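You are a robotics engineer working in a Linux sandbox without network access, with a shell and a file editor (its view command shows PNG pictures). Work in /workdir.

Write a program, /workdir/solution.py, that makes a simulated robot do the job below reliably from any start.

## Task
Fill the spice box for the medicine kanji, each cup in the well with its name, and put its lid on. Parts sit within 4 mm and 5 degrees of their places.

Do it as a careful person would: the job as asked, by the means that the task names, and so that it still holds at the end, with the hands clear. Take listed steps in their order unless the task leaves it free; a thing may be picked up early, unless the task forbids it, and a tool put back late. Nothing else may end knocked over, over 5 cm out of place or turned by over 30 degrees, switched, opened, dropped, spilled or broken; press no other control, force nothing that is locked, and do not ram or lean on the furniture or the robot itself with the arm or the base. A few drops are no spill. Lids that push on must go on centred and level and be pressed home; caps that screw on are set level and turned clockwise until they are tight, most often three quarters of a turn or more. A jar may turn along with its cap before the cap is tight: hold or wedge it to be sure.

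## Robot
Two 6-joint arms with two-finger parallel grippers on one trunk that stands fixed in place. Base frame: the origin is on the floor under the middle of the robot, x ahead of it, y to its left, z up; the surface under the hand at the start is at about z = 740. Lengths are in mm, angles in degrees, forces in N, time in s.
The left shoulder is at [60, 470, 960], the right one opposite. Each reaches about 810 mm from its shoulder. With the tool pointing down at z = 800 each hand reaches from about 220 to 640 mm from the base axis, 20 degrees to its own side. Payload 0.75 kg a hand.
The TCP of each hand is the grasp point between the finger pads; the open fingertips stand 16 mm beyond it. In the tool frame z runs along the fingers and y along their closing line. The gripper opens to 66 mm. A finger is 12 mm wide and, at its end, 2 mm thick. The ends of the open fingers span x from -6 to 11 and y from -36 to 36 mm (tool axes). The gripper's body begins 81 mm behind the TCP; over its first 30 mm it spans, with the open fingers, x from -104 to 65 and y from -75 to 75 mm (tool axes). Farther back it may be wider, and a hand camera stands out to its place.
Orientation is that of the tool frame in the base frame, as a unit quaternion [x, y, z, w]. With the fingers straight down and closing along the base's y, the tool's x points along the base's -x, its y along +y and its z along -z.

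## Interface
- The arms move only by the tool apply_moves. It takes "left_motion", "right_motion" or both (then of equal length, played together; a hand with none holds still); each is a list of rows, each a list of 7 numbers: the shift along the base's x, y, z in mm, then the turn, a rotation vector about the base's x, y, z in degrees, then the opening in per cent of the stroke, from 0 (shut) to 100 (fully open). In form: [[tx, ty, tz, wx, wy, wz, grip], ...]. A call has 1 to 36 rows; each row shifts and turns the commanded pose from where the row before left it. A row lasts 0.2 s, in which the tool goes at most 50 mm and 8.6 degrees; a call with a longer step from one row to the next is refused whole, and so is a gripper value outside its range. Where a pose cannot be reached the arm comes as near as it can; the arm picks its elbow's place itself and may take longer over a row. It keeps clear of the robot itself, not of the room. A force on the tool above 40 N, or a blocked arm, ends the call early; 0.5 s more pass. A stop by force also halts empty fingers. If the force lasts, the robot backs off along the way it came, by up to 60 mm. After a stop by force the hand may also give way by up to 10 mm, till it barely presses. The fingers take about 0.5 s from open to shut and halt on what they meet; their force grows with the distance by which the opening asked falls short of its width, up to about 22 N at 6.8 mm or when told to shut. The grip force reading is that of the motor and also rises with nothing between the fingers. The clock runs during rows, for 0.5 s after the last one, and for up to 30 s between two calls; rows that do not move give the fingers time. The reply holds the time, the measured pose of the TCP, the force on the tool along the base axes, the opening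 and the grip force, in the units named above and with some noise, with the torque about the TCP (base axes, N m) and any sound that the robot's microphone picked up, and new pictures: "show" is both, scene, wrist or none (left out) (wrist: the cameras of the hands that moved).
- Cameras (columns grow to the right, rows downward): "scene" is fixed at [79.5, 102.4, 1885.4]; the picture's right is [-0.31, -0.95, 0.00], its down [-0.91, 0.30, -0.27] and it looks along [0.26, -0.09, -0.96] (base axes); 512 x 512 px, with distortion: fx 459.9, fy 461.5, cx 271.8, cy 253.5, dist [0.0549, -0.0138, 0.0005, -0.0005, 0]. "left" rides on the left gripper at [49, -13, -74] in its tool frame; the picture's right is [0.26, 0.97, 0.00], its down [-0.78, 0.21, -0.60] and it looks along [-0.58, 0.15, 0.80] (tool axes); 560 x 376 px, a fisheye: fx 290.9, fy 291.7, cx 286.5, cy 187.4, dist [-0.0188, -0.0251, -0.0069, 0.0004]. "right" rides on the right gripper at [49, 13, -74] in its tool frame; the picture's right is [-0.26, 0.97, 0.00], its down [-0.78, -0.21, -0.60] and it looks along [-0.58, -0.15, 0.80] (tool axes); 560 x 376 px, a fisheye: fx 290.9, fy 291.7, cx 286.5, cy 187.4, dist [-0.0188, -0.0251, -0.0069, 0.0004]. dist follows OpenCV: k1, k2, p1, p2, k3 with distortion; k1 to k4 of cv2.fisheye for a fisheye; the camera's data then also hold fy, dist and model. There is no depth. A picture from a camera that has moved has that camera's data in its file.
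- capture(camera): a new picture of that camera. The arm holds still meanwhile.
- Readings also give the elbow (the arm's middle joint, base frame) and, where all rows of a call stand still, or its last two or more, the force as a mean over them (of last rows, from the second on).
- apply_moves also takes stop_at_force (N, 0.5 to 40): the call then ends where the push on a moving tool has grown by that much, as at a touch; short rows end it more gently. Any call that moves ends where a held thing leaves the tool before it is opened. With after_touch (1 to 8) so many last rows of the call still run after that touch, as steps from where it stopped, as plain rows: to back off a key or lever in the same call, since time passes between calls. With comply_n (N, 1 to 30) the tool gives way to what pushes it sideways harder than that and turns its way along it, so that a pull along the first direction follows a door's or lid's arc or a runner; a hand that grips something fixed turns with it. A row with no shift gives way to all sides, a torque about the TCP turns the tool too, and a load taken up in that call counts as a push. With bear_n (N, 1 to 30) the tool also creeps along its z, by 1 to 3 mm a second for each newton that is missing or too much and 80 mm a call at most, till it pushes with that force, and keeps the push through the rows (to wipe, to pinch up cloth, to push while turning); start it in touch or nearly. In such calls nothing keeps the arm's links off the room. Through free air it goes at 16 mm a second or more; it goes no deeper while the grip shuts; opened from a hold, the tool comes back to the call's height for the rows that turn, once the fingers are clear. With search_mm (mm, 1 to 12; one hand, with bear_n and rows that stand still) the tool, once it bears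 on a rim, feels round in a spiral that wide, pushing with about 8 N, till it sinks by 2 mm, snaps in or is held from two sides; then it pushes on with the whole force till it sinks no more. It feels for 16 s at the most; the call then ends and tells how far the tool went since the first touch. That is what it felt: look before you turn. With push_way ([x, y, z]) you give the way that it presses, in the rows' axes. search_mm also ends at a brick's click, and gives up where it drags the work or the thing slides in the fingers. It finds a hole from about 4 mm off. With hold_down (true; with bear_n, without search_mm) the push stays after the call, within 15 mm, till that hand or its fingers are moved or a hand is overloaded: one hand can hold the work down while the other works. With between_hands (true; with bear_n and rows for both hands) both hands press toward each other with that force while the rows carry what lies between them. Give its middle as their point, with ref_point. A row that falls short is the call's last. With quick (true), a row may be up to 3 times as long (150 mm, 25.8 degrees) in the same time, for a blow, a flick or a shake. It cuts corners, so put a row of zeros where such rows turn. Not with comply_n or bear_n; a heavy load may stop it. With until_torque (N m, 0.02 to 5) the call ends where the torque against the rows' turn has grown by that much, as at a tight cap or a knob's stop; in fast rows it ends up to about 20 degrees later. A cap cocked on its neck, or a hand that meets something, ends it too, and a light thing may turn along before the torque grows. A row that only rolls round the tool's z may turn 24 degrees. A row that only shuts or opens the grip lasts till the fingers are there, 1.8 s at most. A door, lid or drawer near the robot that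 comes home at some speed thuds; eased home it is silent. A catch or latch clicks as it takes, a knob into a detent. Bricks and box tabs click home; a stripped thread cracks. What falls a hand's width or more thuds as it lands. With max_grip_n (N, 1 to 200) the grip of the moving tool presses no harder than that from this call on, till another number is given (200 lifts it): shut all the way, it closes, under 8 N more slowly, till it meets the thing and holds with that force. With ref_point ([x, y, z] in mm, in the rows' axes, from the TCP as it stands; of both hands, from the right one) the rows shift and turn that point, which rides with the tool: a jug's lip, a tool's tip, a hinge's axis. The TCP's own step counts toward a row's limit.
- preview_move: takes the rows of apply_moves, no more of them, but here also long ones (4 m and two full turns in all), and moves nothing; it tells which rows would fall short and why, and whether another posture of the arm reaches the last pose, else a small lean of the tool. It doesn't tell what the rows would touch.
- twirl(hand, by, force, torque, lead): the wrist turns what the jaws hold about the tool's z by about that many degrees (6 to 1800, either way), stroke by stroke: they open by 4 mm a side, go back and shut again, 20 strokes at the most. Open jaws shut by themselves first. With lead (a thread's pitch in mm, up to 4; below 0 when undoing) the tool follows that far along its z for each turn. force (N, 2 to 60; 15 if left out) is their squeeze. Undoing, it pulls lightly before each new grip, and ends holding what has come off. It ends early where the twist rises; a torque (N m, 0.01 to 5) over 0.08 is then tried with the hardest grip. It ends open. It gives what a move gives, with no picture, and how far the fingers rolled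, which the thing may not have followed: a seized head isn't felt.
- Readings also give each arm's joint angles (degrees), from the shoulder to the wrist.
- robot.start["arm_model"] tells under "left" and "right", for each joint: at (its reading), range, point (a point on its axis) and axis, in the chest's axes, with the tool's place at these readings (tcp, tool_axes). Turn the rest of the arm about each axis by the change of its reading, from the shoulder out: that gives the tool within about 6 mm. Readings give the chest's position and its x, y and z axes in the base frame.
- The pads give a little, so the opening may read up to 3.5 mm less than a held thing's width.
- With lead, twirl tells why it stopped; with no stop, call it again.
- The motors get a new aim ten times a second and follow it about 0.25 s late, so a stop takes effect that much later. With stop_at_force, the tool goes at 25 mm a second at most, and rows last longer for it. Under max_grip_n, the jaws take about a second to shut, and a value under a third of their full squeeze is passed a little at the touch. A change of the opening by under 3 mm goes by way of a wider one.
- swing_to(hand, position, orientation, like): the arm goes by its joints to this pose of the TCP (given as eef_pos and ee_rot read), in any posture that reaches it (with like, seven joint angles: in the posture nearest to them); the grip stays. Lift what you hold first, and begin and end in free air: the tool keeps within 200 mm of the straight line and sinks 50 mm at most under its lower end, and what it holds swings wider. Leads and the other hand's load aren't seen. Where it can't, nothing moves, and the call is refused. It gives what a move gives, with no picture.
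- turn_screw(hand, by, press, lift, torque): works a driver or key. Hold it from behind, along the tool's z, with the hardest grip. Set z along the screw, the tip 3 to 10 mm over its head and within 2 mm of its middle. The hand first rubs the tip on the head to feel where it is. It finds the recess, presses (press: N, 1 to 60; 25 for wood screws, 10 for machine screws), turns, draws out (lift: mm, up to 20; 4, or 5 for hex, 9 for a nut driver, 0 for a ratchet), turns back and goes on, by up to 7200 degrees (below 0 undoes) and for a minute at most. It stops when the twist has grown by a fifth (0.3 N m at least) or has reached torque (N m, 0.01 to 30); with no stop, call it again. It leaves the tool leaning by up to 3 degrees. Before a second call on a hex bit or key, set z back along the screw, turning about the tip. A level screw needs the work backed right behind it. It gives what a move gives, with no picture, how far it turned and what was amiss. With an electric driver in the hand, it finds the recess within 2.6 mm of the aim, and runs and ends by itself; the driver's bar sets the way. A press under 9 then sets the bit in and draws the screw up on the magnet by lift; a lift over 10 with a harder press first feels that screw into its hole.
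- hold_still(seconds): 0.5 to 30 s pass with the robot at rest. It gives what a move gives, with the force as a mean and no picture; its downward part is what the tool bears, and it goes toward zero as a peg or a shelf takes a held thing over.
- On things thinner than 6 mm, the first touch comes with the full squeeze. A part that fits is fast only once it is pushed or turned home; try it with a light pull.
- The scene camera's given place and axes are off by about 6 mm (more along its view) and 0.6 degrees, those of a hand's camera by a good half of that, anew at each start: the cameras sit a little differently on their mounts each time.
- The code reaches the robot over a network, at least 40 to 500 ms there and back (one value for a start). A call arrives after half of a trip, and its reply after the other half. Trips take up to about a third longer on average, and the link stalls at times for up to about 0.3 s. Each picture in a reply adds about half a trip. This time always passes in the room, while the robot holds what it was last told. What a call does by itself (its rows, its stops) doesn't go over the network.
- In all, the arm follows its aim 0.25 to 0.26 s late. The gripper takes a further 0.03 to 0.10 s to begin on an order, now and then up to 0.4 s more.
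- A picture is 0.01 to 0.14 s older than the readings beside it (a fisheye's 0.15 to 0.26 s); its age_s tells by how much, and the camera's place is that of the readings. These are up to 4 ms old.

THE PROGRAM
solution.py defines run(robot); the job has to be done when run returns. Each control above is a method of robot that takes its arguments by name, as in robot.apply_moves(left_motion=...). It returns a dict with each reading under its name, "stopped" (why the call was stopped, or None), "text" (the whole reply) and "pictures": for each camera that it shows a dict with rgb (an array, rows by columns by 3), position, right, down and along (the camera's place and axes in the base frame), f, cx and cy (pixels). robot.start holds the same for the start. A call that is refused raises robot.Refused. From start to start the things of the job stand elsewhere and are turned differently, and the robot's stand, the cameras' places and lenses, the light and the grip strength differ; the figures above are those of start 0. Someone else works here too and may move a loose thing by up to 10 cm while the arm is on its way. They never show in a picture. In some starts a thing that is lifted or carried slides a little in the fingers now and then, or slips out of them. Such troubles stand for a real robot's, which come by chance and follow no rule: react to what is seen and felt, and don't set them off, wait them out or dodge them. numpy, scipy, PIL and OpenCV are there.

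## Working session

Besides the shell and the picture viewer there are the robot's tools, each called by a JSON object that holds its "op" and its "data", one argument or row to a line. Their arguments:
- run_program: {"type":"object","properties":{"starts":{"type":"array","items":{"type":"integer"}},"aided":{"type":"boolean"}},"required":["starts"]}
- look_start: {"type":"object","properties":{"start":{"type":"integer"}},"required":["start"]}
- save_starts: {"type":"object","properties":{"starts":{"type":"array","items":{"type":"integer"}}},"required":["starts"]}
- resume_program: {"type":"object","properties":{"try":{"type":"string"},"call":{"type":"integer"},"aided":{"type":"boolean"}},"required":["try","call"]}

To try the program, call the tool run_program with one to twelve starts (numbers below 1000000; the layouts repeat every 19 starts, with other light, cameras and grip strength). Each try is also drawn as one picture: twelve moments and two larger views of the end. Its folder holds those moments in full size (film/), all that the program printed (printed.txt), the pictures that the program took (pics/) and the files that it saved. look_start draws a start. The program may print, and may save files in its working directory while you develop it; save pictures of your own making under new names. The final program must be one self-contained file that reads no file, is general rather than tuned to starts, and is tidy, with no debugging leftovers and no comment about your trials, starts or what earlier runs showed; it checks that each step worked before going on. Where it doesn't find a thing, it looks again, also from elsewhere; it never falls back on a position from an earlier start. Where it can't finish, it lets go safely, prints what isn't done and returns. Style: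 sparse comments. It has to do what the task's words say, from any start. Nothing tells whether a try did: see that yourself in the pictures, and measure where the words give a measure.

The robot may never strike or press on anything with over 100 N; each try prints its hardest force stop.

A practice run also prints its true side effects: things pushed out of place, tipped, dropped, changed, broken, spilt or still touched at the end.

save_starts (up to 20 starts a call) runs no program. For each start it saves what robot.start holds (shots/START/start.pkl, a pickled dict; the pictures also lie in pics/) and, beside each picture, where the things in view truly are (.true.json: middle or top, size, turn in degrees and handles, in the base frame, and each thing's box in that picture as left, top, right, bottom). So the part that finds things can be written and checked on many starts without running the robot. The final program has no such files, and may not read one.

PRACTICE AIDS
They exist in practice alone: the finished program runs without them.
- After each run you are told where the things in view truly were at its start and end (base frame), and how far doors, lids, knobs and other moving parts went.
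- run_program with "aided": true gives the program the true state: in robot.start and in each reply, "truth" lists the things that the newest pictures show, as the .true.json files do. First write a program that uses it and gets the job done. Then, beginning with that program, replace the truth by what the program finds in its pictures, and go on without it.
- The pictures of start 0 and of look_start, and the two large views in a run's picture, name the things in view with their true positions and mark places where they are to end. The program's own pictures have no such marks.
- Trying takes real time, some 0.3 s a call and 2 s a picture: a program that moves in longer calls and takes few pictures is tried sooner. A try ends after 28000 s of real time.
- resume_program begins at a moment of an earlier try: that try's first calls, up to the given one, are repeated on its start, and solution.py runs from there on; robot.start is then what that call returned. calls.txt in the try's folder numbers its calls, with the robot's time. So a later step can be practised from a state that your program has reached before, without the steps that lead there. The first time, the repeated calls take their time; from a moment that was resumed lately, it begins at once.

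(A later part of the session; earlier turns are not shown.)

```bash
cd /workdir; cat src/a_head.py src/b_view.py
```

```text
"""Fill the spice box: each cup into the well with its name, then the lid."""
from collections import namedtuple
from itertools import product

import cv2
import numpy as np
from scipy import ndimage
from scipy.optimize import least_squares, linear_sum_assignment
from scipy.spatial.transform import Rotation

UP = np.array([0.0, 0.0, 1.0])
TABLE = 740.0

# Shapes in mm. The box's frame lies in the middle of its top face, a cup's in the middle of its mouth.
BOX_TOP, BOX_R, STEP_R, STEP_H = TABLE + 40, 108.0, 99.0, 10.0
WELL_R, WELL_DEPTH, WELL_PITCH, CHAMFER, LABEL_R = 26.1, 27.0, 68.0, 1.5, 23.8
CUP_R, CUP_H, CUP_WALL = 24.4, 46.0, 0.8
CUP_TOP, SEATED = TABLE + CUP_H + 2, CUP_H - WELL_DEPTH
LID_H, GROOVE_R, KNOB, KNOB_AXES = 38.5, 79.2, 60.0 * UP, np.array([14.3, 14.3, 10.3])

# Room to move: over the cups and the box, between the robot's body and the tall things at the back.
CLEAR, LID_CARRY, BODY_FRONT, BACK = TABLE + 126, 54.0, 169.0, 540.0

# The hand, in tool axes. HAND's last column is how much it matters if that point touches something.
OPEN, PINCH_DEPTH = 66.0, 16.0
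PINCH, KNOB_PINCH = np.array([2.5, 0.0, 9.0]), np.array([2.5, 0.0, 2.0])
FINGER = np.array([[-22.0, 5.2, -45], [-2.0, 0.2, 15.5], [7.8, 0.6, 16.6], [16.3, 18.3, -25]])
RAIL = np.array([[x, y, z] for x, z, half in ((-30.0, -55, 72), (30.0, -85, 72), (75.0, -90, 15))
                 for y in (-half, half)])
HAND = np.array([[x, side * y, z, weight] for side in (1, -1) for x, y, z, weight in (
    (-3, 36, 15, 4), (9, 36, 15, 4), (3, 41, 0, 0.6), (-10, 40, -15, 0.6), (16, 51, -25, 0.6), (-22, 42, -45, 2),
    (25, 60, -50, 2), (70, 25, -62, 2), *product(range(-104, 66, 13), range(8, 76, 16), [-81], [2]))], float)

# The leaflet's order: the middle well, then the others clockwise. Each label has a dot of its spice's colour.
ORDER = ["turmeric", "ginger", "cress", "cumin", "cardamom", "fenugreek", "pepper"]
WELLS = np.array([[0.0, 0.0, 0.0]] + [[WELL_PITCH * np.cos(a), -WELL_PITCH * np.sin(a), 0.0]
                                      for a in np.arange(6) * np.pi / 3])
DOT = np.array([-7.4, 4.0, -WELL_DEPTH])
SPICES = {"turmeric": (242, 191, 76), "ginger": (250, 242, 221), "cress": (160, 95, 87), "cumin": (157, 133, 102),
          "cardamom": (150, 180, 118), "fenugreek": (220, 172, 98), "pepper": (76, 73, 77),
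          "chilli": (232, 88, 84), "mustard": (111, 94, 96)}
GRAINS = np.array([0.7, 0.33, 1.09, 1.39, 2.44, 1.52, 2.32, 0.4, 1.56])

Fit = namedtuple("Fit", "pos rot quality cov")
Shot = namedtuple("Shot", "picture joints width")


class Trouble(Exception):
    """A step failed."""


class GiveUp(Exception):
    """The job cannot be finished."""


def attempt(step, *args):
    try:
        step(*args)
    except Trouble as trouble:
        print(trouble)
        note('trouble', text=str(trouble))  #D
        return False
    return True


# ---------------------------------------------------------------- geometry

def norm(v):
    return np.linalg.norm(v, axis=-1)


def unit(v):
    return v / (norm(v)[..., None] + 1e-12)


def turn(degrees):
    return Rotation.from_rotvec(degrees, degrees=True).as_matrix()


def turned(rot):
    return Rotation.from_matrix(rot).as_rotvec(degrees=True)


def heading(v):
    return np.degrees(np.arctan2(v[1], v[0]))


def at_height(point, z):
    return np.array([point[0], point[1], z], float)


def level(rot):
    return turn(UP * heading(rot[:, 0]))


def tilt_of(axis):
    return np.degrees(np.arctan2(norm(axis[:2]), axis[2]))


def tipped(tilt, towards):
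    return turn(UP * towards) @ turn([0, tilt, 0])


def axis_rot(axis):
    return tipped(tilt_of(axis), heading(axis))


def hand_rot(yaw, lean):
    """The fingers point down and lean towards yaw; they close along a level line."""
    return turn(UP * yaw) @ turn([0, -lean, 0]) @ np.diag([-1.0, 1.0, -1.0])


def body_gap(pos, rot):
    return pos[0] + (RAIL @ rot[0]).min() - BODY_FRONT


def level_grid(centre, half, step):
    ticks = [np.arange(-size, size + 1e-6, step) for size in np.broadcast_to(half, 2)]
    return centre + np.stack(np.meshgrid(*ticks, [0.0], indexing="ij"), -1)[:, :, 0]


def circle(centre, radius, n=48):
    """Points of a level circle with their tangents, as n rows of six."""
    a = np.arange(n) * 2 * np.pi / n
    out = np.stack([np.cos(a), np.sin(a), 0 * a], 1)
    return np.hstack([centre + radius * out, np.cross(UP, out)])


def segment(a, b, n):
    u = (np.arange(n)[:, None] + 0.5) / n
    return np.hstack([a + u * (b - a), np.tile(unit(b - a), (n, 1))])


def cylinder(top, radius, height, rot=np.eye(3)):
    rings = [circle(-UP * depth, radius, 24)[:, :3] for depth in (0, height / 2, height)]
    return np.vstack(rings) @ rot.T + top



def resting_height(axis):
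    """How far a cup's middle lies over its lowest point."""
    return CUP_R * norm(axis[..., :2]) + CUP_H / 2 * abs(axis[..., 2])


def hand_for(place, rot, held):
    """Where the hand is when the cup that it holds has its foot at place."""
    return place - rot @ (held[0] - held[1] @ UP * CUP_H)


def upright(rot, held):
    """The hand's turn near rot that keeps what it holds level."""
    tilt = np.degrees(np.cross(rot @ held[1] @ UP, UP))
    return turn(tilt) @ rot if norm(tilt) > 2.5 else rot

# ---------------------------------------------------------------- pictures

def sample(image, uv):
    """The image's values at pixel places of any shape."""
    flat = uv.reshape(-1, 2).astype(np.float32)
    rows = np.pad(flat, ((0, -len(flat) % 256), (0, 0))).reshape(-1, 256, 2)
    values = cv2.remap(image, rows, None, cv2.INTER_LINEAR)
    return values.reshape(-1, *image.shape[2:])[:len(flat)].reshape(uv.shape[:-1] + image.shape[2:])


def best_of(fits):
    return max(fits, key=lambda fit: fit.quality)


class View:
    """A picture with its camera, the camera's colour cast, and a mask of the pixels that may be used."""

    def __init__(self, picture, cast=np.ones(3)):
        self.rgb, self.cast = picture["rgb"].astype(np.float32), cast
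        self.pos = np.array(picture["position"], float)
        self.rot = turn(turned(np.array([picture["right"], picture["down"], picture["along"]]).T))
        self.focal = np.array([picture["f"], picture["fy"]])
        self.centre = np.array([picture["cx"], picture["cy"]])
        self.dist = np.array(picture["dist"])
        self.fisheye = picture["model"] == "fisheye"
        root = np.sqrt(self.rgb / 255 + 0.02)
        red, green, blue = root.transpose(2, 0, 1)
        self.tones = cv2.GaussianBlur(np.dstack([root.mean(2), 2.5 * (red - green), 2 * (green - blue)]), (0, 0), 0.7)
        self.free = np.zeros(self.rgb.shape[:2], np.float32)
        self.free[2:-2, 2:-2] = 1
        if self.fisheye:
            rows, cols = np.indices(self.free.shape)
            self.free[np.hypot(cols - self.centre[0], rows - self.centre[1]) > 0.95 * self.focal[0]] = 0

    def project(self, points):
        p, k = (points - self.pos) @ self.rot, self.dist
        if self.fisheye:
            r = norm(p[..., :2]) + 1e-9
            angle = np.minimum(np.arctan2(r, p[..., 2]), 1.35)
            bent = angle * np.polyval([k[3], k[2], k[1], k[0], 1], angle ** 2)
            return p[..., :2] * (bent / r)[..., None] * self.focal + self.centre
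        x, y = np.moveaxis(np.clip(p[..., :2] / np.maximum(p[..., 2:], 1), -1.2, 1.2), -1, 0)
        r2 = x * x + y * y
        gain = np.polyval([k[4], k[1], k[0], 1], r2)
        return np.stack([x * gain + 2 * k[2] * x * y + k[3] * (r2 + 2 * x * x),
                         y * gain + 2 * k[3] * x * y + k[2] * (r2 + 2 * y * y)], -1) * self.focal + self.centre

    def hide(self, points, margin=3):
        hull = cv2.convexHull(np.round(self.project(points)).astype(np.int32))
        cv2.fillConvexPoly(self.free, hull, 0)
        cv2.polylines(self.free, [hull], True, 0, 2 * margin)

    def sees(self, points):
        return sample(self.free, self.project(points)) > 0.99

    def outline(self, points, tangents):
        """Where a contour lies in the picture, and its normals there."""
        uv = self.project(points)
        along = unit(self.project(points + 0.1 * tangents) - uv)
        return uv, np.stack([along[..., 1], -along[..., 0]], -1)

    def edges(self, uv, normals, reach):
        """The best edge within reach along each normal, with a weight."""
        steps = np.arange(-reach - 1, reach + 1.01, 0.5)
        line = uv[:, None] + steps[:, None] * normals[:, None]
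        tones, free = sample(self.tones, line), sample(self.free, line) > 0.99
        slope = norm(tones[:, 2:] - tones[:, :-2]) * (free[:, 2:] & free[:, :-2])
        before, here, after, steps = slope[:, :-2], slope[:, 1:-1], slope[:, 2:], steps[2:-2]
        peak = (here > before) & (here >= after) & (before > 0) & (after > 0)
        merit = peak * np.sqrt(here) * np.exp(-0.8 * (steps / reach) ** 2)
        best = np.arange(len(uv)), merit.argmax(1)
        a, b, c = before[best], here[best], after[best]
        shift = steps[best[1]] + np.clip(0.25 * (a - c) / np.minimum(a - 2 * b + c, -1e-9), -0.5, 0.5)
        return uv + shift[:, None] * normals, peak[best] * np.clip(b / 0.04, 0, 1)

    def fit(self, contour, pos, rot, spread, reaches=(6, 4, 3, 2, 2), least=25):
        """Fit a body's pose to the picture's edges.

        contour(eye) gives its visible edges as seen from eye, in its own frame; spread is how far
        the pose may be off (mm and degrees). The quality is the share of the edges in view that fit.
        """
        prior, total = np.diag(1.0 / np.square(spread)), np.zeros(6)
        for reach in reaches:
            model = contour((self.pos - pos) @ rot)
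            uv, normals = self.outline(model[:, :3] @ rot.T + pos, model[:, 3:] @ rot.T)
            found, weight = self.edges(uv, normals, reach)
            for _ in range(4):
                arms = model[:, :3] @ rot.T
                uv = self.project(arms + pos)
                miss = ((found - uv) * normals).sum(1)
                shift = ((self.project(arms + pos + 0.01 * np.eye(3)[:, None]) - uv) * normals).sum(2).T / 0.01
                jac = np.hstack([shift, np.radians(np.cross(arms, shift))])
                trust = weight / (1 + (miss / max(0.6, reach / 4)) ** 2) * 0.5
                cov = np.linalg.inv(jac.T * trust @ jac + prior)
                step = cov @ (jac.T @ (trust * miss) - prior @ total)
                pos, rot, total = pos + step[:3], turn(step[3:]) @ rot, total + step
        visible = (sample(self.free, uv) > 0.99).sum()
        return Fit(pos, rot, (weight * (abs(miss) < 1.0)).sum() / max(visible, least), cov)

    def rings(self, grid, radius):
        """How well a ring of this radius matches the edges round each cell of a grid."""
        uv, radius = self.project(grid), radius / norm(grid[0, 1] - grid[0, 0])
        tones = cv2.GaussianBlur(sample(self.tones, uv), (0, 0), 0.8)
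        free = cv2.erode(sample(self.free, uv), np.ones((3, 3))) > 0.99
        gx, gy = np.gradient(tones, axis=(0, 1))
        xx, xy, yy = (gx * gx).sum(2), (gx * gy).sum(2), (gy * gy).sum(2)
        gain = free / (xx + yy + 0.015 ** 2)
        ticks = np.arange(-int(radius) - 3, int(radius) + 4)
        x, y = np.meshgrid(ticks, ticks, indexing="ij")
        ring, angle = np.exp(-0.5 * (np.hypot(x, y) - radius) ** 2), 2 * np.arctan2(y, x)
        return sum(cv2.filter2D(part * gain, -1, ring * wave / ring.sum(), borderType=cv2.BORDER_CONSTANT)
                   for part, wave in ((xx - yy, np.cos(angle)), (2 * xy, np.sin(angle))))

    def edge_maps(self):
        """For each of twelve normals, how plainly an edge across it runs near each pixel."""
        gy, gx = np.gradient(self.tones, axis=(0, 1))
        xx, xy, yy = (gx * gx).sum(2), (gx * gy).sum(2), (gy * gy).sum(2)
        strength, maps = (xx + yy) / (xx + yy + 0.015 ** 2) * cv2.erode(self.free, np.ones((3, 3))), []
        for a in np.arange(12) * np.pi / 12:
            share = (xx * np.cos(a) ** 2 + xy * np.sin(2 * a) + yy * np.sin(a) ** 2) / (xx + yy + 1e-9)
            maps.append(cv2.GaussianBlur(cv2.dilate(share ** 6 * strength, np.ones((4, 4))), (0, 0), 1.2))
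        return ((maps - 0.7 * np.mean(maps, 0)) * self.free).astype(np.float32)


def finger_edges(width):
    parts = []
    for side in (1, -1):
        corners = (FINGER + [0, width / 2, 0]) * [1, side, 1]
        parts += [segment(corners[i], corners[i + 1], n) * np.repeat([1, side], 3)
                  for i, n in enumerate((30, 6, 24))]
    return np.vstack(parts)


def finger_hulls(width):
    blade = np.vstack([FINGER[1:3], [[-30, 7.2, -70], [20.4, 27, -45], [20, 5, -45], [0, 32, -70]]])
    root = np.array([[x, y, z] for x, z in ((19, -38), (27, -47), (30, -60), (20, -75), (-15, -70))
                     for y in (5, 29)])
    for side in (1, -1):
        for corners in (blade, root):
            corners = (corners + [0, width / 2, 0]) * [1, side, 1]
            yield np.vstack([corners, ((corners[:, None] + corners) / 2).reshape(-1, 3)])


def rim_edges(eye, n=72):
    """A cup's rim; on the near side its inner edge shows."""
    rim = circle(np.zeros(3), CUP_R, n)
    near = rim[:, :3] @ eye > CUP_R ** 2
    rim[near, :3] *= 1 - CUP_WALL / CUP_R * (eye[2] > 0)
    return rim[near | (eye[2] > 0)]


def wall_edges(eye, radius, top, bottom, n):
    """The two sides and the visible foot of an upright cylinder."""
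    foot = circle(bottom * UP, radius, n)
    parts = [foot[(foot[:, :2] @ eye[:2] > radius ** 2) | (eye[2] < bottom)]]
    if norm(eye[:2]) > 1.2 * radius:
        for way in (1, -1):
            side = turn(UP * (heading(eye) + way * np.degrees(np.arccos(radius / norm(eye[:2])))))[:, 0] * radius
            parts.append(segment(side + (bottom + 2) * UP, side + (top - 2) * UP, 12))
    return np.vstack(parts)


def cup_edges(eye):
    return np.vstack([rim_edges(eye), wall_edges(eye, CUP_R, 0, 0.8 - CUP_H, 72)])


def barrel_edges(eye):
    """The outline of a cup in any pose, about its middle."""
    flip = np.array([1, 1, 1 if eye[2] > 0 else -1] * 2)
    end = circle(CUP_H / 2 * UP, CUP_R, 60)
    if abs(eye[2]) < CUP_H / 2:
        end = end[end[:, :2] @ eye[:2] > CUP_R ** 2]
    return np.vstack([end, wall_edges(eye * flip[:3], CUP_R, CUP_H / 2, -CUP_H / 2, 60)]) * flip


def lid_edges(eye):
    """The lid's frame lies in the middle of its lower rim."""
    sight = (eye - KNOB) / KNOB_AXES
    across = unit(np.cross(sight, [1.0, 0.01, 0]))
    knob = circle(UP / norm(sight), np.sqrt(1 - norm(sight) ** -2), 32).reshape(-1, 3)
    frame = np.array([across, np.cross(unit(sight), across), unit(sight)])
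    knob = (knob @ frame * KNOB_AXES).reshape(-1, 6) + np.r_[KNOB, 0, 0, 0]
    top = circle(LID_H * UP, BOX_R - 1.2, 96)
    return np.vstack([knob, circle((LID_H + 2) * UP, GROOVE_R, 96), top[top[:, :2] @ eye[:2] < BOX_R ** 2],
                      wall_edges(eye, BOX_R, LID_H, 0, 96)])


def box_edges(eye, cups=None):
    """The mouths and labels of the empty wells, and the rims of the cups (well: top) in the others."""
    cups, parts = cups or {}, [np.zeros((0, 6))]
    for well in np.delete(WELLS, list(cups), 0):
        mouth = circle(well - UP * CHAMFER, WELL_R)
        out = unit(mouth[:, :3] - (well - UP * CHAMFER))
        masked = ((eye - mouth[:, :3]) * (out - UP)).sum(1) > 0
        mouth[masked, :3] += CHAMFER * (out[masked] + UP)
        label = circle(well - UP * WELL_DEPTH, LABEL_R, 24)
        crossing = label[:, :3] + (eye - label[:, :3]) * WELL_DEPTH / (eye[2] + WELL_DEPTH)
        parts += [mouth, label[norm(crossing - well) < WELL_R - 3]]
    edges = np.vstack(parts)
    for top in cups.values():
        rays = eye - edges[:, :3]
        for height in (SEATED / 2, SEATED):
            passing = edges[:, :3] + rays * (height - edges[:, 2:3]) / rays[:, 2:]
            clear = norm((passing - top)[:, :2]) > CUP_R + 2
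            edges, rays = edges[clear], rays[clear]
    return np.vstack([edges] + [rim_edges(eye - top, 36) + np.r_[top, 0, 0, 0] for top in cups.values()])


def search_box(view, near, half, yaws=range(0, 60, 3), filled=(), pitches=(0,)):
    """The best match of the seven wells, or of the cups in them, within half of near.

    A well that would be in view but does not show counts against a match.
    """
    step, best = 1.5, (-1.0, None, None)
    for pitch in pitches:
        nod = turn(pitch * unit(np.cross(near - view.pos, UP)))
        grid = (level_grid(at_height(near, BOX_TOP), half + BOX_R, step) - view.pos) @ nod.T + view.pos
        owed = 0.25 * cv2.blur(view.sees(grid).astype(np.float32), (35, 35))
        mouths = cv2.dilate(view.rings(grid, WELL_R), np.ones((3, 3))) - owed
        rims = cv2.dilate(view.rings(grid + SEATED * UP, CUP_R), np.ones((3, 3))) - owed if filled else None
        for yaw in yaws:
            cells = WELLS @ turn(UP * yaw).T / step
            score = sum(cv2.warpAffine(rims if i in filled else mouths, np.float32([[1, 0, -col], [0, 1, -row]]),
                                       mouths.shape) for i, (row, col, _) in enumerate(cells)) / len(WELLS)
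            cell = np.unravel_index(score.argmax(), score.shape)
            if score[cell] > best[0]:
                best = score[cell], grid[cell], nod @ turn(UP * yaw)
    return best


def label_pixels(view, pos, rot, centre, radii):
    """What shows of some circles on a well's label."""
    eye, well = (view.pos - pos) @ rot, WELLS[norm(WELLS - centre).argmin()]
    points = np.vstack([circle(centre, radius, 16)[:, :3] for radius in radii])
    crossing = points + (eye - points) * WELL_DEPTH / (eye[2] + WELL_DEPTH)
    points = points @ rot.T + pos
    return sample(view.rgb, view.project(points))[view.sees(points) & (norm(crossing - well) < WELL_R - 2)]


def label_match(view, pos, rot):
    """How well the wells' dots show the spices' colours if the box lies so."""
    match = 0.0
    for well, name in zip(WELLS, ORDER):
        dot, paper = (label_pixels(view, pos, rot, well + DOT, radii) for radii in ((2, 5), (10,)))
        if min(len(dot), len(paper)) > 7:
            seen = np.log((np.median(dot, 0) + 10) / (np.median(paper, 0) + 10))
            wanted = np.log(np.array(SPICES[name]) / 250)
            seen, wanted = seen - 0.7 * seen.mean(), unit(wanted - 0.7 * wanted.mean())
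            match += (seen @ wanted - 2 * norm(np.cross(seen, wanted))) / (norm(seen) + 0.1)
    return match


def colour_cast(views):
    """A camera's gains of red, green and blue, from the white labels in its (view, box fit) pairs."""
    pixels = np.vstack([label_pixels(view, fit.pos, fit.rot, well - WELL_DEPTH * UP, (6, 10, 14, 18))
                        for view, fit in views for well in WELLS])
    pixels = pixels[(pixels.max(1) < 245) & (pixels.min(1) > 60)]
    if len(pixels) < 30:
        raise Trouble("the wells' labels were not made out")
    return np.median(pixels / pixels[:, 1:2], 0)


def search_cup(view, near, half):
    """The best fit of a standing cup within half of near."""
    fits = []
    for rise in (-5, 0, 4):
        grid = level_grid(near + rise * UP, half + CUP_R + 5, 1.0)
        score = view.rings(grid, CUP_R) * (norm((grid - near)[..., :2]) < half)
        for _ in range(2):
            top = grid[np.unravel_index(score.argmax(), score.shape)]
            score[norm(grid - top) < 4] = 0
            fits.append(view.fit(cup_edges, top, np.eye(3), [4, 4, 3, 0.7, 0.7, 0.1], (5, 4, 3, 2, 2), 80))
    whole = best_of(fits)
    rim = view.fit(rim_edges, whole.pos, np.eye(3), [2, 2, 1.5, 0.7, 0.7, 0.1], (3, 2, 2))
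    return rim._replace(quality=(rim.quality + whole.quality) / 2)


def search_lid(view, guesses):
    """The best fit of the lid near one of some guesses (place, turn, how far off, how many degrees off)."""
    peaks = []
    for near, rot, half, slack in guesses:
        plane = level_grid(np.zeros(3), half + BOX_R + 10, 2.0)
        score = sum(view.rings((plane + height * UP) @ rot.T + near, radius)
                    for height, radius in ((LID_H, BOX_R - 1), (LID_H + 2, GROOVE_R), (KNOB[2], KNOB_AXES[0])))
        score = cv2.blur(score, (3, 3)) * (norm(plane) < half)
        for _ in range(3):
            middle = plane[np.unravel_index(score.argmax(), score.shape)]
            peaks.append((score.max(), rot @ middle + near, rot, [6, 6, 3 + slack, slack, slack, 0.1]))
            score[norm(plane - middle) < 10] = 0
    peaks.sort(key=lambda peak: -peak[0])
    return best_of(view.fit(lid_edges, *peak[1:], (10, 8, 6, 4, 3, 2, 2), 150) for peak in peaks[:8])


def colour_costs(view, pixels):
    """How badly a colour fits each spice, at any exposure and with any share of overexposed light as a white veil."""
    gains, veils = (grid.reshape(-1, 1) for grid in np.meshgrid(np.arange(-0.9, 0.7, 0.04), np.arange(0, 0.36, 0.05)))
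    light = (np.array(list(SPICES.values())) / 255 * view.cast * np.exp(gains)[..., None]) ** 2.2
    light += (veils * np.clip(light.max(2) - 0.7, 0, 1.5))[..., None]
    wanted = 255 * np.minimum(light, 1) ** (1 / 2.2)
    red, green, blue = np.moveaxis(np.log(wanted / (np.median(pixels, 0) + 1)), -1, 0)
    misses = ((red - green) / 0.025) ** 2 + ((blue - green) / 0.03) ** 2 + (green / 0.04) ** 2
    return np.minimum((misses + (gains / 0.2) ** 2 + ((veils - 0.15) / 0.1) ** 2).min(0), 40)


def spice_costs(view, top):
    """How badly a cup's colour fits each spice; None where it is hidden."""
    disc = np.vstack([circle(top - 7 * UP, radius, 16)[:, :3] for radius in (3, 6, 9, 12)])
    pixels = sample(view.rgb, view.project(disc))[view.sees(disc)]
    return colour_costs(view, pixels) if len(pixels) >= 30 else None


def close_costs(view, top):
    """How badly the colour and the grain of a cup's filling, seen from near by, fit each spice."""
    patch = level_grid(-8 * UP, 16, 0.5)
    pixels, inside = sample(view.rgb, view.project(patch + top)), norm(patch[..., :2]) < 12
    light = np.log(pixels[..., 2] + 10)
    grain = np.median(abs(cv2.GaussianBlur(light, (0, 0), 1) - cv2.GaussianBlur(light, (0, 0), 4))[inside])
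    grain = max(np.log(100 * grain + 0.4), 0.3)
    note('close', seen=np.r_[np.median(pixels[inside], 0), grain])  #D
    return colour_costs(view, pixels[inside]) + np.minimum(((grain - GRAINS) / 0.2) ** 2, 30)
```

```bash
cd /workdir; cat src/c_arm.py src/d_world.py
```

```text
# ---------------------------------------------------------------- arms

class Arm:
    """One arm. Poses are true ones: the readings corrected by what its camera has shown."""

    JOINTS = [0, 1, 3, 4, 5, 6]
    PLAY = np.array([0.2, 0.55, 0.35, 0, 0, 0])
    NOTICE = np.array([0.1, 0.3, 0.5, 0, 0, 0])

    def __init__(self, robot, name):
        self.robot, self.name, self.side = robot, name, 1 if name == "left" else -1
        model, chest = robot.start["arm_model"][name], np.array(robot.start["chest position"])
        self.rest, self.axes = np.array(model["at"])[self.JOINTS], unit(np.array(model["axis"])[self.JOINTS])
        self.pivots = np.array(model["point"])[self.JOINTS] + chest
        self.rest_pos, self.rest_rot = np.array(model["tcp"]) + chest, turn(turned(np.array(model["tool_axes"]).T))
        self.shoulder = self.pivots[1]
        self.span = norm(np.diff(self.pivots[[1, 2, 4]], axis=0)).sum()
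        self.wrist = (self.rest_pos - self.pivots[4]) @ self.rest_rot
        self.camera, self.offsets = np.array([49.0, -13.0 * self.side, -74.0]), np.zeros(6)
        self.mount_shift, self.mount_rot, self.cast = np.zeros(3), np.eye(3), np.ones(3)
        self.way, self.grip, self.parked = np.ones(6), 100.0, False
        self.read(robot.start)
        self.came_from = self.pos

    def forward(self, joints):
        rot, shift, axes, pivots = np.eye(3), np.zeros(3), [], []
        for axis, pivot, joint in zip(self.axes, self.pivots, turn(self.axes * (joints - self.rest)[:, None])):
            axes.append(rot @ axis)
            pivots.append(rot @ pivot + shift)
            rot, shift = rot @ joint, rot @ (pivot - joint @ pivot) + shift
        return rot @ self.rest_pos + shift, rot @ self.rest_rot, np.array(axes), np.array(pivots)

    def inverse(self, pos, rot, joints):
        for _ in range(40):
            here, facing, axes, pivots = self.forward(joints)
            miss = np.r_[pos - here, 3 * turned(rot @ facing.T)]
            if abs(miss).max() < 0.005:
                break
            jac = np.vstack([np.radians(np.cross(axes, here - pivots)).T, 3 * axes.T])
            step = np.linalg.solve(jac.T @ jac + 1e-3 * np.eye(6), jac.T @ miss)
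            joints = joints + step / max(1, abs(step).max() / 20)
        return joints

    def spare_reach(self, pos, rot):
        return self.span - norm(pos - rot @ self.wrist - self.shoulder)

    def bearing(self, point):
        return heading(point[:2] - self.shoulder[:2])

    def swing(self, pos, rot):
        """How far the hand is turned from facing away from the shoulder."""
        return (heading(rot[:, 1]) - self.bearing(pos) + 90) % 360 - 180

    def read(self, reply):
        self.reply, self.width = reply, reply[self.name + "_width"]
        rot = Rotation.from_quat(reply[self.name + "_ee_rot"]).as_matrix()
        seed = np.array(reply[self.name + "_joint angles"])[self.JOINTS]
        self.joints = self.inverse(np.array(reply[self.name + "_eef_pos"]), rot, seed)

    @property
    def pos(self):
        return self.forward(self.joints + self.offsets)[0]

    @property
    def rot(self):
        return self.forward(self.joints + self.offsets)[1]

    @property
    def holding(self):
        return self.grip == 0 and self.width > 15

    def drive(self, path, still=1, show="none", **options):
        """Follow joint angles row by row; a joint that turns back is first sent across its friction."""
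        last, commands, self.came_from = self.joints, [self.joints + self.way * self.PLAY], self.pos
        for joints in path:
            back = (last - joints) * self.way > self.NOTICE
            self.way = np.where(back, -self.way, self.way)
            last = np.where((joints - last) * self.way > 0, joints, last)
            commands.append(joints + self.way * self.PLAY)
        poses, rows = [self.forward(command)[:2] for command in commands], []
        for (pos0, rot0), (pos1, rot1) in zip(poses, poses[1:]):
            step = np.r_[pos1 - pos0, turned(rot1 @ rot0.T)]
            n = int(max(norm(step[:3]) / 49, norm(step[3:]) / 8.5)) + 1
            rows += [[*map(float, step / n), self.grip]] * n
        rows += [[0.0] * 6 + [self.grip]] * still
        while rows:
            part, rows = rows[:36], rows[36:]
            options.update({self.name + "_motion": part, "show": "none" if rows else show})
            try:
                self.read(self.robot.apply_moves(**options))
            except self.robot.Refused as refusal:
                raise Trouble(f"a move was refused: {refusal}") from None
            if self.reply["stopped"]:
                raise Trouble(f"the {self.name} arm {self.reply['stopped']}")
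            if self.grip == 0 and not self.holding:
                raise Trouble(f"the {self.name} hand is empty")

    def move(self, *poses, step=40.0, **options):
        """Go in straight lines through poses (place, turn)."""
        here, facing, path = self.pos, self.rot, [self.joints + self.offsets]
        for pos, rot in poses:
            twist = turned(rot @ facing.T)
            n = int(np.ceil(max(norm(pos - here) / step, norm(twist) / 7) - 1e-6))
            for u in np.arange(1, n + 1) / n:
                path.append(self.inverse(here + u * (pos - here), turn(u * twist) @ facing, path[-1]))
            here, facing = pos, rot
        self.drive(np.array(path)[1:] - self.offsets, **options)

    def route(self, pos, rot):
        """Poses that lead to this one over the things on the table, and in front of the tall ones behind."""
        start, end = (at_height(point, max(point[2], CLEAR)) for point in (self.pos, pos))
        ends = [(start, self.rot), (end, rot)]
        between = [(np.r_[BACK, point[1:]], facing) for point, facing in ends
                   if point[0] > BACK and abs(start[1] - end[1]) > 100]
        if abs(self.swing(start, self.rot) - self.swing(end, rot)) > 150:
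            halfway = (start + end) / 2
            between = [(np.r_[min(halfway[0], BACK), halfway[1:]], hand_rot(self.bearing(halfway), 5))]
        return [ends[0], *between, ends[1], (pos, rot)]

    def reaches(self, pos, rot):
        """Whether the elbow and the wrist both stay bent at this pose, with the hand clear of the robot."""
        if self.spare_reach(at_height(pos, CLEAR), rot) < 12 or body_gap(pos, rot) < 0:
            return False
        wrist = pos - rot @ self.wrist - self.shoulder
        upper, lower = norm(np.diff(self.pivots[[1, 2, 4]], axis=0))
        bend = np.arccos(min((wrist @ wrist + lower ** 2 - upper ** 2) / (2 * lower * norm(wrist)), 1))
        forearm = turn(np.degrees(bend) * unit(np.cross(UP, wrist))) @ unit(wrist)
        return np.cross(forearm, rot[:, 2]) @ unit(np.cross(UP, wrist)) > 0.38

    def above(self, goal, rot, height):
        """A point of the slanted line down to goal along which all big joints keep turning one way."""
        out = unit(at_height(goal - self.shoulder, 0))
        slant = out * np.clip(0.02 + self.spare_reach(goal, rot) / 600, 0, 0.3) + 0.15 * self.side * np.cross(UP, out)
        sideways = slant @ rot[:, 1]
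        return goal + height * (UP + slant + (np.clip(sideways, -0.14, 0.14) - sideways) * rot[:, 1])

    def hover(self, goal, rot, height):
        """Look from a point of that line, reached from above."""
        self.move((self.above(goal, rot, height + 20), rot), step=25, still=0)
        return self.look((self.above(goal, rot, height), rot), step=12)

    def come_down(self, goal, rot):
        """Close in on goal step by step. Stops, and returns False, where the hand meets something."""
        for share in (0.5, 0.6, 1.0):
            self.move((self.pos + share * (goal - self.pos), rot), step=12)
            if self.reply[self.name + "_contact_force"][2] > 7:
                print('  met', self.pos - goal, self.reply[self.name + "_contact_force"])  #D
                return False
        if 3 < norm(goal - self.pos) < 8:
            print('  again', self.pos - goal)  #D
            self.move((goal, rot))
        return True

    def set_grip(self, width, **options):
        self.grip = float(np.clip(100 * width / OPEN, 0, 100))
        self.drive([], still=2, **options)

    def viewpoint(self, target, swing, lean, distance, slant=24):
        """A pose in reach from which the camera has target slant degrees off the fingers' line."""
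        sight = distance * turn([0, -slant, 0])[:, 2]
        for lean in np.arange(lean, max(lean, 44) + 1, 2):
            rot = hand_rot(self.bearing(target) + swing, lean)
            pos = target - rot @ (self.camera + sight)
            if self.spare_reach(pos, rot) > 15:
                break
        return pos, rot

    def swung(self, pose, angle):
        """A pose turned about the arm's first axis."""
        return turn(UP * angle) @ (pose[0] - self.shoulder) + self.shoulder, turn(UP * angle) @ pose[1]

    def shoot(self, *poses, **options):
        self.move(*poses, still=2 if poses else 1, show="wrist", **options)
        return Shot(self.reply["pictures"][self.name], self.joints, self.width)

    def look(self, *poses, **options):
        return self.view(self.shoot(*poses, **options))

    def camera_error(self, joints, offsets, mount_rot):
        """The turn and shift from where the camera is said to be to where it is."""
        pos, rot = self.forward(joints)[:2]
        true_pos, true_rot = self.forward(joints + offsets)[:2]
        change = true_rot @ mount_rot @ rot.T
        return change, true_pos + true_rot @ self.mount_shift - change @ pos

    def view(self, shot):
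        view = View(shot.picture, self.cast)
        change, shift = self.camera_error(shot.joints, self.offsets, self.mount_rot)
        view.pos, view.rot = change @ view.pos + shift, change @ view.rot
        pos, rot = self.forward(shot.joints + self.offsets)[:2]
        for hull in finger_hulls(shot.width):
            view.hide(hull @ rot.T + pos)
        return view

    def find_mount(self, shots):
        """Find how the camera sits from the open fingers, which stay dark in all its pictures."""
        light = np.sort([shot.picture["rgb"].max(2) for shot in shots], 0)[-2:].mean(0)
        view = View(dict(shots[0].picture, rgb=np.dstack([np.clip(light, 60, 170)] * 3)))
        pos, rot = self.forward(shots[0].joints)[:2]
        view.pos, view.rot = (view.pos - pos) @ rot, rot.T @ view.rot
        model, ticks = finger_edges(OPEN), np.arange(-15.0, 16.0)
        normals = view.outline(model[:, :3], model[:, 3:])[1]

        def contrast(points, reach):
            uv = view.project(points)
            inner, outer = (sample(view.tones[..., 0], uv + way * normals).mean(-1) for way in (reach, -reach))
            return abs(inner - outer)

        shifts = np.stack(np.meshgrid(ticks, ticks, ticks), -1).reshape(-1, 3)
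        starts = shifts[contrast(model[:, :3] + shifts[:, None], 3.5).argsort()[-12:]]
        fits = [view.fit(lambda eye: model, start, np.eye(3), [4] * 3 + [0.3] * 3) for start in starts]
        fit = max(fits, key=lambda fit: contrast(model[:, :3] @ fit.rot.T + fit.pos, 2))
        self.mount_shift, self.mount_rot = -fit.pos @ fit.rot, fit.rot.T
        note('mount', q=fit.quality, c=sorted(float(contrast(model[:, :3] @ f.rot.T + f.pos, 2)) for f in fits))  #D
        print('cal mount', self.name, round(fit.quality, 2))  #D
        return fit.quality > 0.7

    def sighting(self, shot, fit):
        """A fit of the box as the uncorrected readings place it, with its weights."""
        change, shift = self.camera_error(shot.joints, self.offsets, self.mount_rot)
        cov = fit.cov + np.diag([0.5] * 3 + [0.15] * 3) ** 2
        return shot.joints, (fit.pos - shift) @ change, change.T @ fit.rot, np.linalg.cholesky(np.linalg.inv(cov)).T

    def calibrate(self, sightings):
        """Fit the joints' offsets so that all sightings show one level box; returns its pose and the worst miss."""
        def poses(x):
            for joints, pos, rot, weights in sightings:
                change, shift = self.camera_error(joints, x[:6], self.mount_rot)
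                yield change @ pos + shift, change @ rot, weights

        def misses(x):
            rows = []
            for pos, rot, weights in poses(x):
                wells = np.round((heading(rot[:, 0]) - x[8]) / 60)
                twist = turned(rot @ turn(-UP * (x[8] + 60 * wells)))
                rows.append(weights @ np.r_[pos - at_height(x[6:8], BOX_TOP), twist])
            return np.concatenate(rows + [x[:6] / [0.8, 0.8, 0.8, 2, 2, 3]])

        pos, rot, _ = next(poses(self.offsets))
        fit = least_squares(misses, np.r_[self.offsets, pos[:2], heading(rot[:, 0])], max_nfev=12)
        self.offsets = fit.x[:6]
        return at_height(fit.x[6:8], BOX_TOP), turn(UP * fit.x[8]), abs(fit.fun[:-6]).max()


# ---------------------------------------------------------------- finding things

class Cup:
    """A standing cup, with how badly it fits each spice, and whether it has been seen from near by."""

    def __init__(self, top, costs):
        self.top, self.costs, self.studied = top, costs, False

    def cost(self, name):
        return self.costs[list(SPICES).index(name)]


def name_cups(cups, names):
    """The best match of names to cups. A name that fits none of them is left out."""
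    rows, cols = linear_sum_assignment([[cup.cost(name) for cup in cups] + [24.0] * len(names) for name in names])
    return {names[row]: cups[col] for row, col in zip(rows, cols) if col < len(cups)}


def spot_cups(views, box):
    """Whatever looks like a cup standing beside the box in several views."""
    grid = level_grid(np.array([450.0, 130.0, CUP_TOP]), (280, 560), 1.5)
    maps, weights = [], []
    for view in views:
        seen = cv2.blur(view.sees(grid).astype(np.float32), (35, 35))
        maps.append(view.rings(grid, CUP_R))
        weights.append((seen > 0.7) * seen * ((view.pos[2] - CUP_TOP) / norm(grid - view.pos)) ** 3)
    score = sum(cv2.dilate(rings, np.ones((7, 7))) * weight for rings, weight in zip(maps, weights))
    score = cv2.blur(score / (sum(weights) + 0.03), (5, 5))
    score *= (norm(grid - at_height(box, CUP_TOP)) > BOX_R + 15) & (grid[..., 0] < 695)
    cups = []
    while score.max() > 0.42 and len(cups) < 16:
        row, col = np.unravel_index(score.argmax(), score.shape)
        patch, seen = np.s_[max(row - 5, 0):row + 6, max(col - 5, 0):col + 6], []
        for view, rings, weight in zip(views, maps, weights):
            top = grid[patch].reshape(-1, 3)[rings[patch].argmax()]
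            trust, costs = weight[row, col] * max(rings[patch].max(), 0) ** 2, spice_costs(view, top)
            if trust > 0 and costs is not None:
                seen.append((top, costs, trust))
        if seen:
            tops, costs, trusts = zip(*seen)
            doubt = 50 * max(0.65 - score[row, col], 0)
            cups.append(Cup(np.average(tops, 0, trusts), np.average(costs, 0, trusts) + doubt))
            cups[-1].score = round(float(score[row, col]), 2)  #D
        score[norm(grid - grid[row, col]) < 1.7 * CUP_R] = 0
    return cups


def flat_places(views, cups):
    """A grid of places on the table or the tray, and how much bare room a cup would have round it at each."""
    grid = level_grid(np.array([400.0, 0.0, TABLE + 2]), 240, 3.0)
    wood, tray = np.zeros((2, *grid.shape[:2]))
    for view in views:
        free = view.free.copy()
        for top in cups:
            view.hide(cylinder(top, CUP_R + 4, CUP_H))
        colours = np.minimum(sample(view.rgb, view.project(grid)) / view.cast, 255 / view.cast.max())
        red, green, blue = np.moveaxis(colours, -1, 0)
        seen, view.free = view.sees(grid), free
        wood += seen & (red > 1.15 * green) & (green > 1.15 * blue) & (red > 90)
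        tray += seen & (red < 1.15 * green) & (red < 1.35 * blue) & (green > 130)
    wood, tray = (wood > 0) & (wood >= tray / 2), tray > 2 * wood
    for top in cups:
        under = norm(grid - at_height(top, grid[0, 0, 2])) < CUP_R + 14
        around = ndimage.binary_dilation(under, iterations=3) & ~under
        (tray if tray[around].sum() > wood[around].sum() else wood)[under] = True
    rooms = [3.0 * ndimage.distance_transform_edt(ndimage.binary_closing(kind, iterations=2)) for kind in (wood, tray)]
    grid[..., 2] = np.where(rooms[1] > rooms[0], TABLE + 4, TABLE)
    return grid.reshape(-1, 3), np.maximum(rooms[0], rooms[1] - 8).ravel() - CUP_R



def guess_strays(views, site, floor):
    """The best guesses (middle, axis) for a cup in any pose near site, with its lowest point at floor."""
    axes = np.array([tipped(tilt, way)[:, 2] for tilt, ways, step in (
        (0, 1, 1), (20, 360, 60), (42, 360, 30), (66, 360, 20), (90, 180, 15)) for way in range(0, ways, step)])
    ring, end = circle(np.zeros(3), CUP_R, 20), np.r_[CUP_H / 2 * UP, 0, 0, 0]
    sides = [segment(point - end[:3], point + end[:3], 6) for point in ring[[5, 15], :3]]
    model = np.vstack([ring + end, ring[ring[:, 0] > 1] - end] + sides)
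    lifts, guesses = (resting_height(axes) - 27)[:, None] * UP, []
    for middle in level_grid(at_height(site, floor + 27), 78, 39).reshape(-1, 3):
        grid, total, weight = level_grid(middle, 21, 3).reshape(-1, 3), 0.0, 0.5
        for view, maps in views:
            facing = axes * np.where(axes @ (view.pos - middle) > 0, 1, -1)[:, None]
            side = unit(np.cross(facing, view.pos - middle))
            frames = np.stack([np.cross(side, facing), side, facing], 1)
            uv, normals = view.outline(model[:, :3] @ frames + middle + lifts[:, None], model[:, 3:] @ frames)
            bins = np.round(np.arctan2(normals[..., 1], normals[..., 0]) * 12 / np.pi).astype(int) % 12
            stride = [1, view.free.shape[1]]
            pixels = (np.round(view.project(grid)).astype(int) @ stride)[:, None, None] \
                + np.round(uv - view.project(middle)).astype(int) @ stride
            seen = view.free.take(pixels[:, ::4, ::2], mode="clip").mean((1, 2)) * view.sees(grid)
            total = total + maps.take(pixels + bins * view.free.size, mode="clip").mean(2) * (seen > 0.5)[:, None]
            weight = weight + (seen * (seen > 0.5))[:, None]
        cell, k = np.unravel_index((total / weight).argmax(), total.shape)
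        guesses.append(((total / weight).max(), grid[cell] + lifts[k], axes[k]))
    return [guess[1:] for guess in sorted(guesses, key=lambda guess: -guess[0])[:5]]


def lettering(views, middle, rot, facing=0.45):
    """The grain at the foot, the waist and the top of a cup's wall, where it faces the cameras."""
    heights, out = np.arange(-20, 20.1, 0.5), circle(np.zeros(3), 1, 120)[:, None, :3] @ rot.T
    wall, heights = middle + CUP_R * out + heights[:, None] * rot[:, 2], heights[2:-2]
    bands, grain, count = np.array([heights < -7, abs(heights) < 4, heights > 7]), 0.0, 200.0
    for view in views:
        seen = (view.sees(wall) & ((unit(view.pos - wall) * out).sum(2) > facing))[:, 2:-2]
        light = np.log(sample(view.rgb, view.project(wall)).mean(2) + 10)
        grain += bands @ (abs(light[:, 4:] - 2 * light[:, 2:-2] + light[:, :-4]) * seen).sum(0)
        count += bands @ seen.sum(0)
    return grain / count


def fit_stray(view, middle, axis, box, spread=(2, 2, 1.5, 2, 2, 2), reaches=(5, 3, 2, 2)):
    rot = axis_rot(axis)

    def contour(eye):
        edges = barrel_edges(eye)
        points = edges[:, :3] @ rot.T + middle
        sunk = (points[:, 2] < BOX_TOP - 2) & (norm((points - box)[:, :2]) < STEP_R)
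        return edges if sunk.sum() > len(edges) - 20 else edges[~sunk]

    return view.fit(contour, middle, rot, spread, reaches, 90)


def could_lie(middle, axis, box, box_rot):
    """Whether a cup in this pose keeps out of the box's wood, and has something under it."""
    core = (cylinder(middle + 17 * axis, CUP_R - 6, 34, axis_rot(axis)) - box) @ box_rot
    hollow = (norm((core[:, None] - WELLS)[..., :2]).min(1) < WELL_R) & (core[:, 2] > -WELL_DEPTH)
    inside = (norm(core[:, :2]) < STEP_R + 3) & (core[:, 2] < 0) & ~hollow
    afloat = middle[2] - resting_height(axis) > TABLE + 16 and norm((middle - box)[:2]) > BOX_R + 20 and axis[2] < 0.98
    return not inside.any() and not afloat


def find_stray(views, site, box, box_rot):
    """The best fit of a cup in any pose near site. Its labels, next to the mouth, tell which way up it is."""
    mapped, best = [(view, view.edge_maps()) for view in views], (0.0, site, UP)
    for floor in TABLE + np.array([2, 14, 27, 40, 49, 59]):
        for middle, axis in guess_strays(mapped, site, floor):
            for options in (((4, 4, 3, 6, 6, 6), (7, 5, 4, 3)), ()):
                fits = [fit_stray(view, middle, axis, box, *options) for view in views]
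                qualities = np.array([fit.quality for fit in fits])
                middle = np.average([fit.pos for fit in fits], 0, qualities ** 2 + 1e-6)
                axis = unit(np.average([fit.rot[:, 2] for fit in fits], 0, qualities ** 2 + 1e-6))
            foot, waist, top = lettering(views, middle, axis_rot(axis))
            labelled = np.clip((abs(top - foot) - waist) / 0.04, 0, 1)
            merit = 0.5 * qualities.mean() + 0.5 * np.sort(qualities)[-2] + 0.25 * labelled
            merit -= 0.3 * (not could_lie(middle, axis, box, box_rot))
            if merit > best[0]:
                best = merit, middle, axis if top > foot - 0.015 * (axis[2] > 0.8) else -axis
                note('merit', q=qualities, l=(foot, waist, top))  #D
    return best
```

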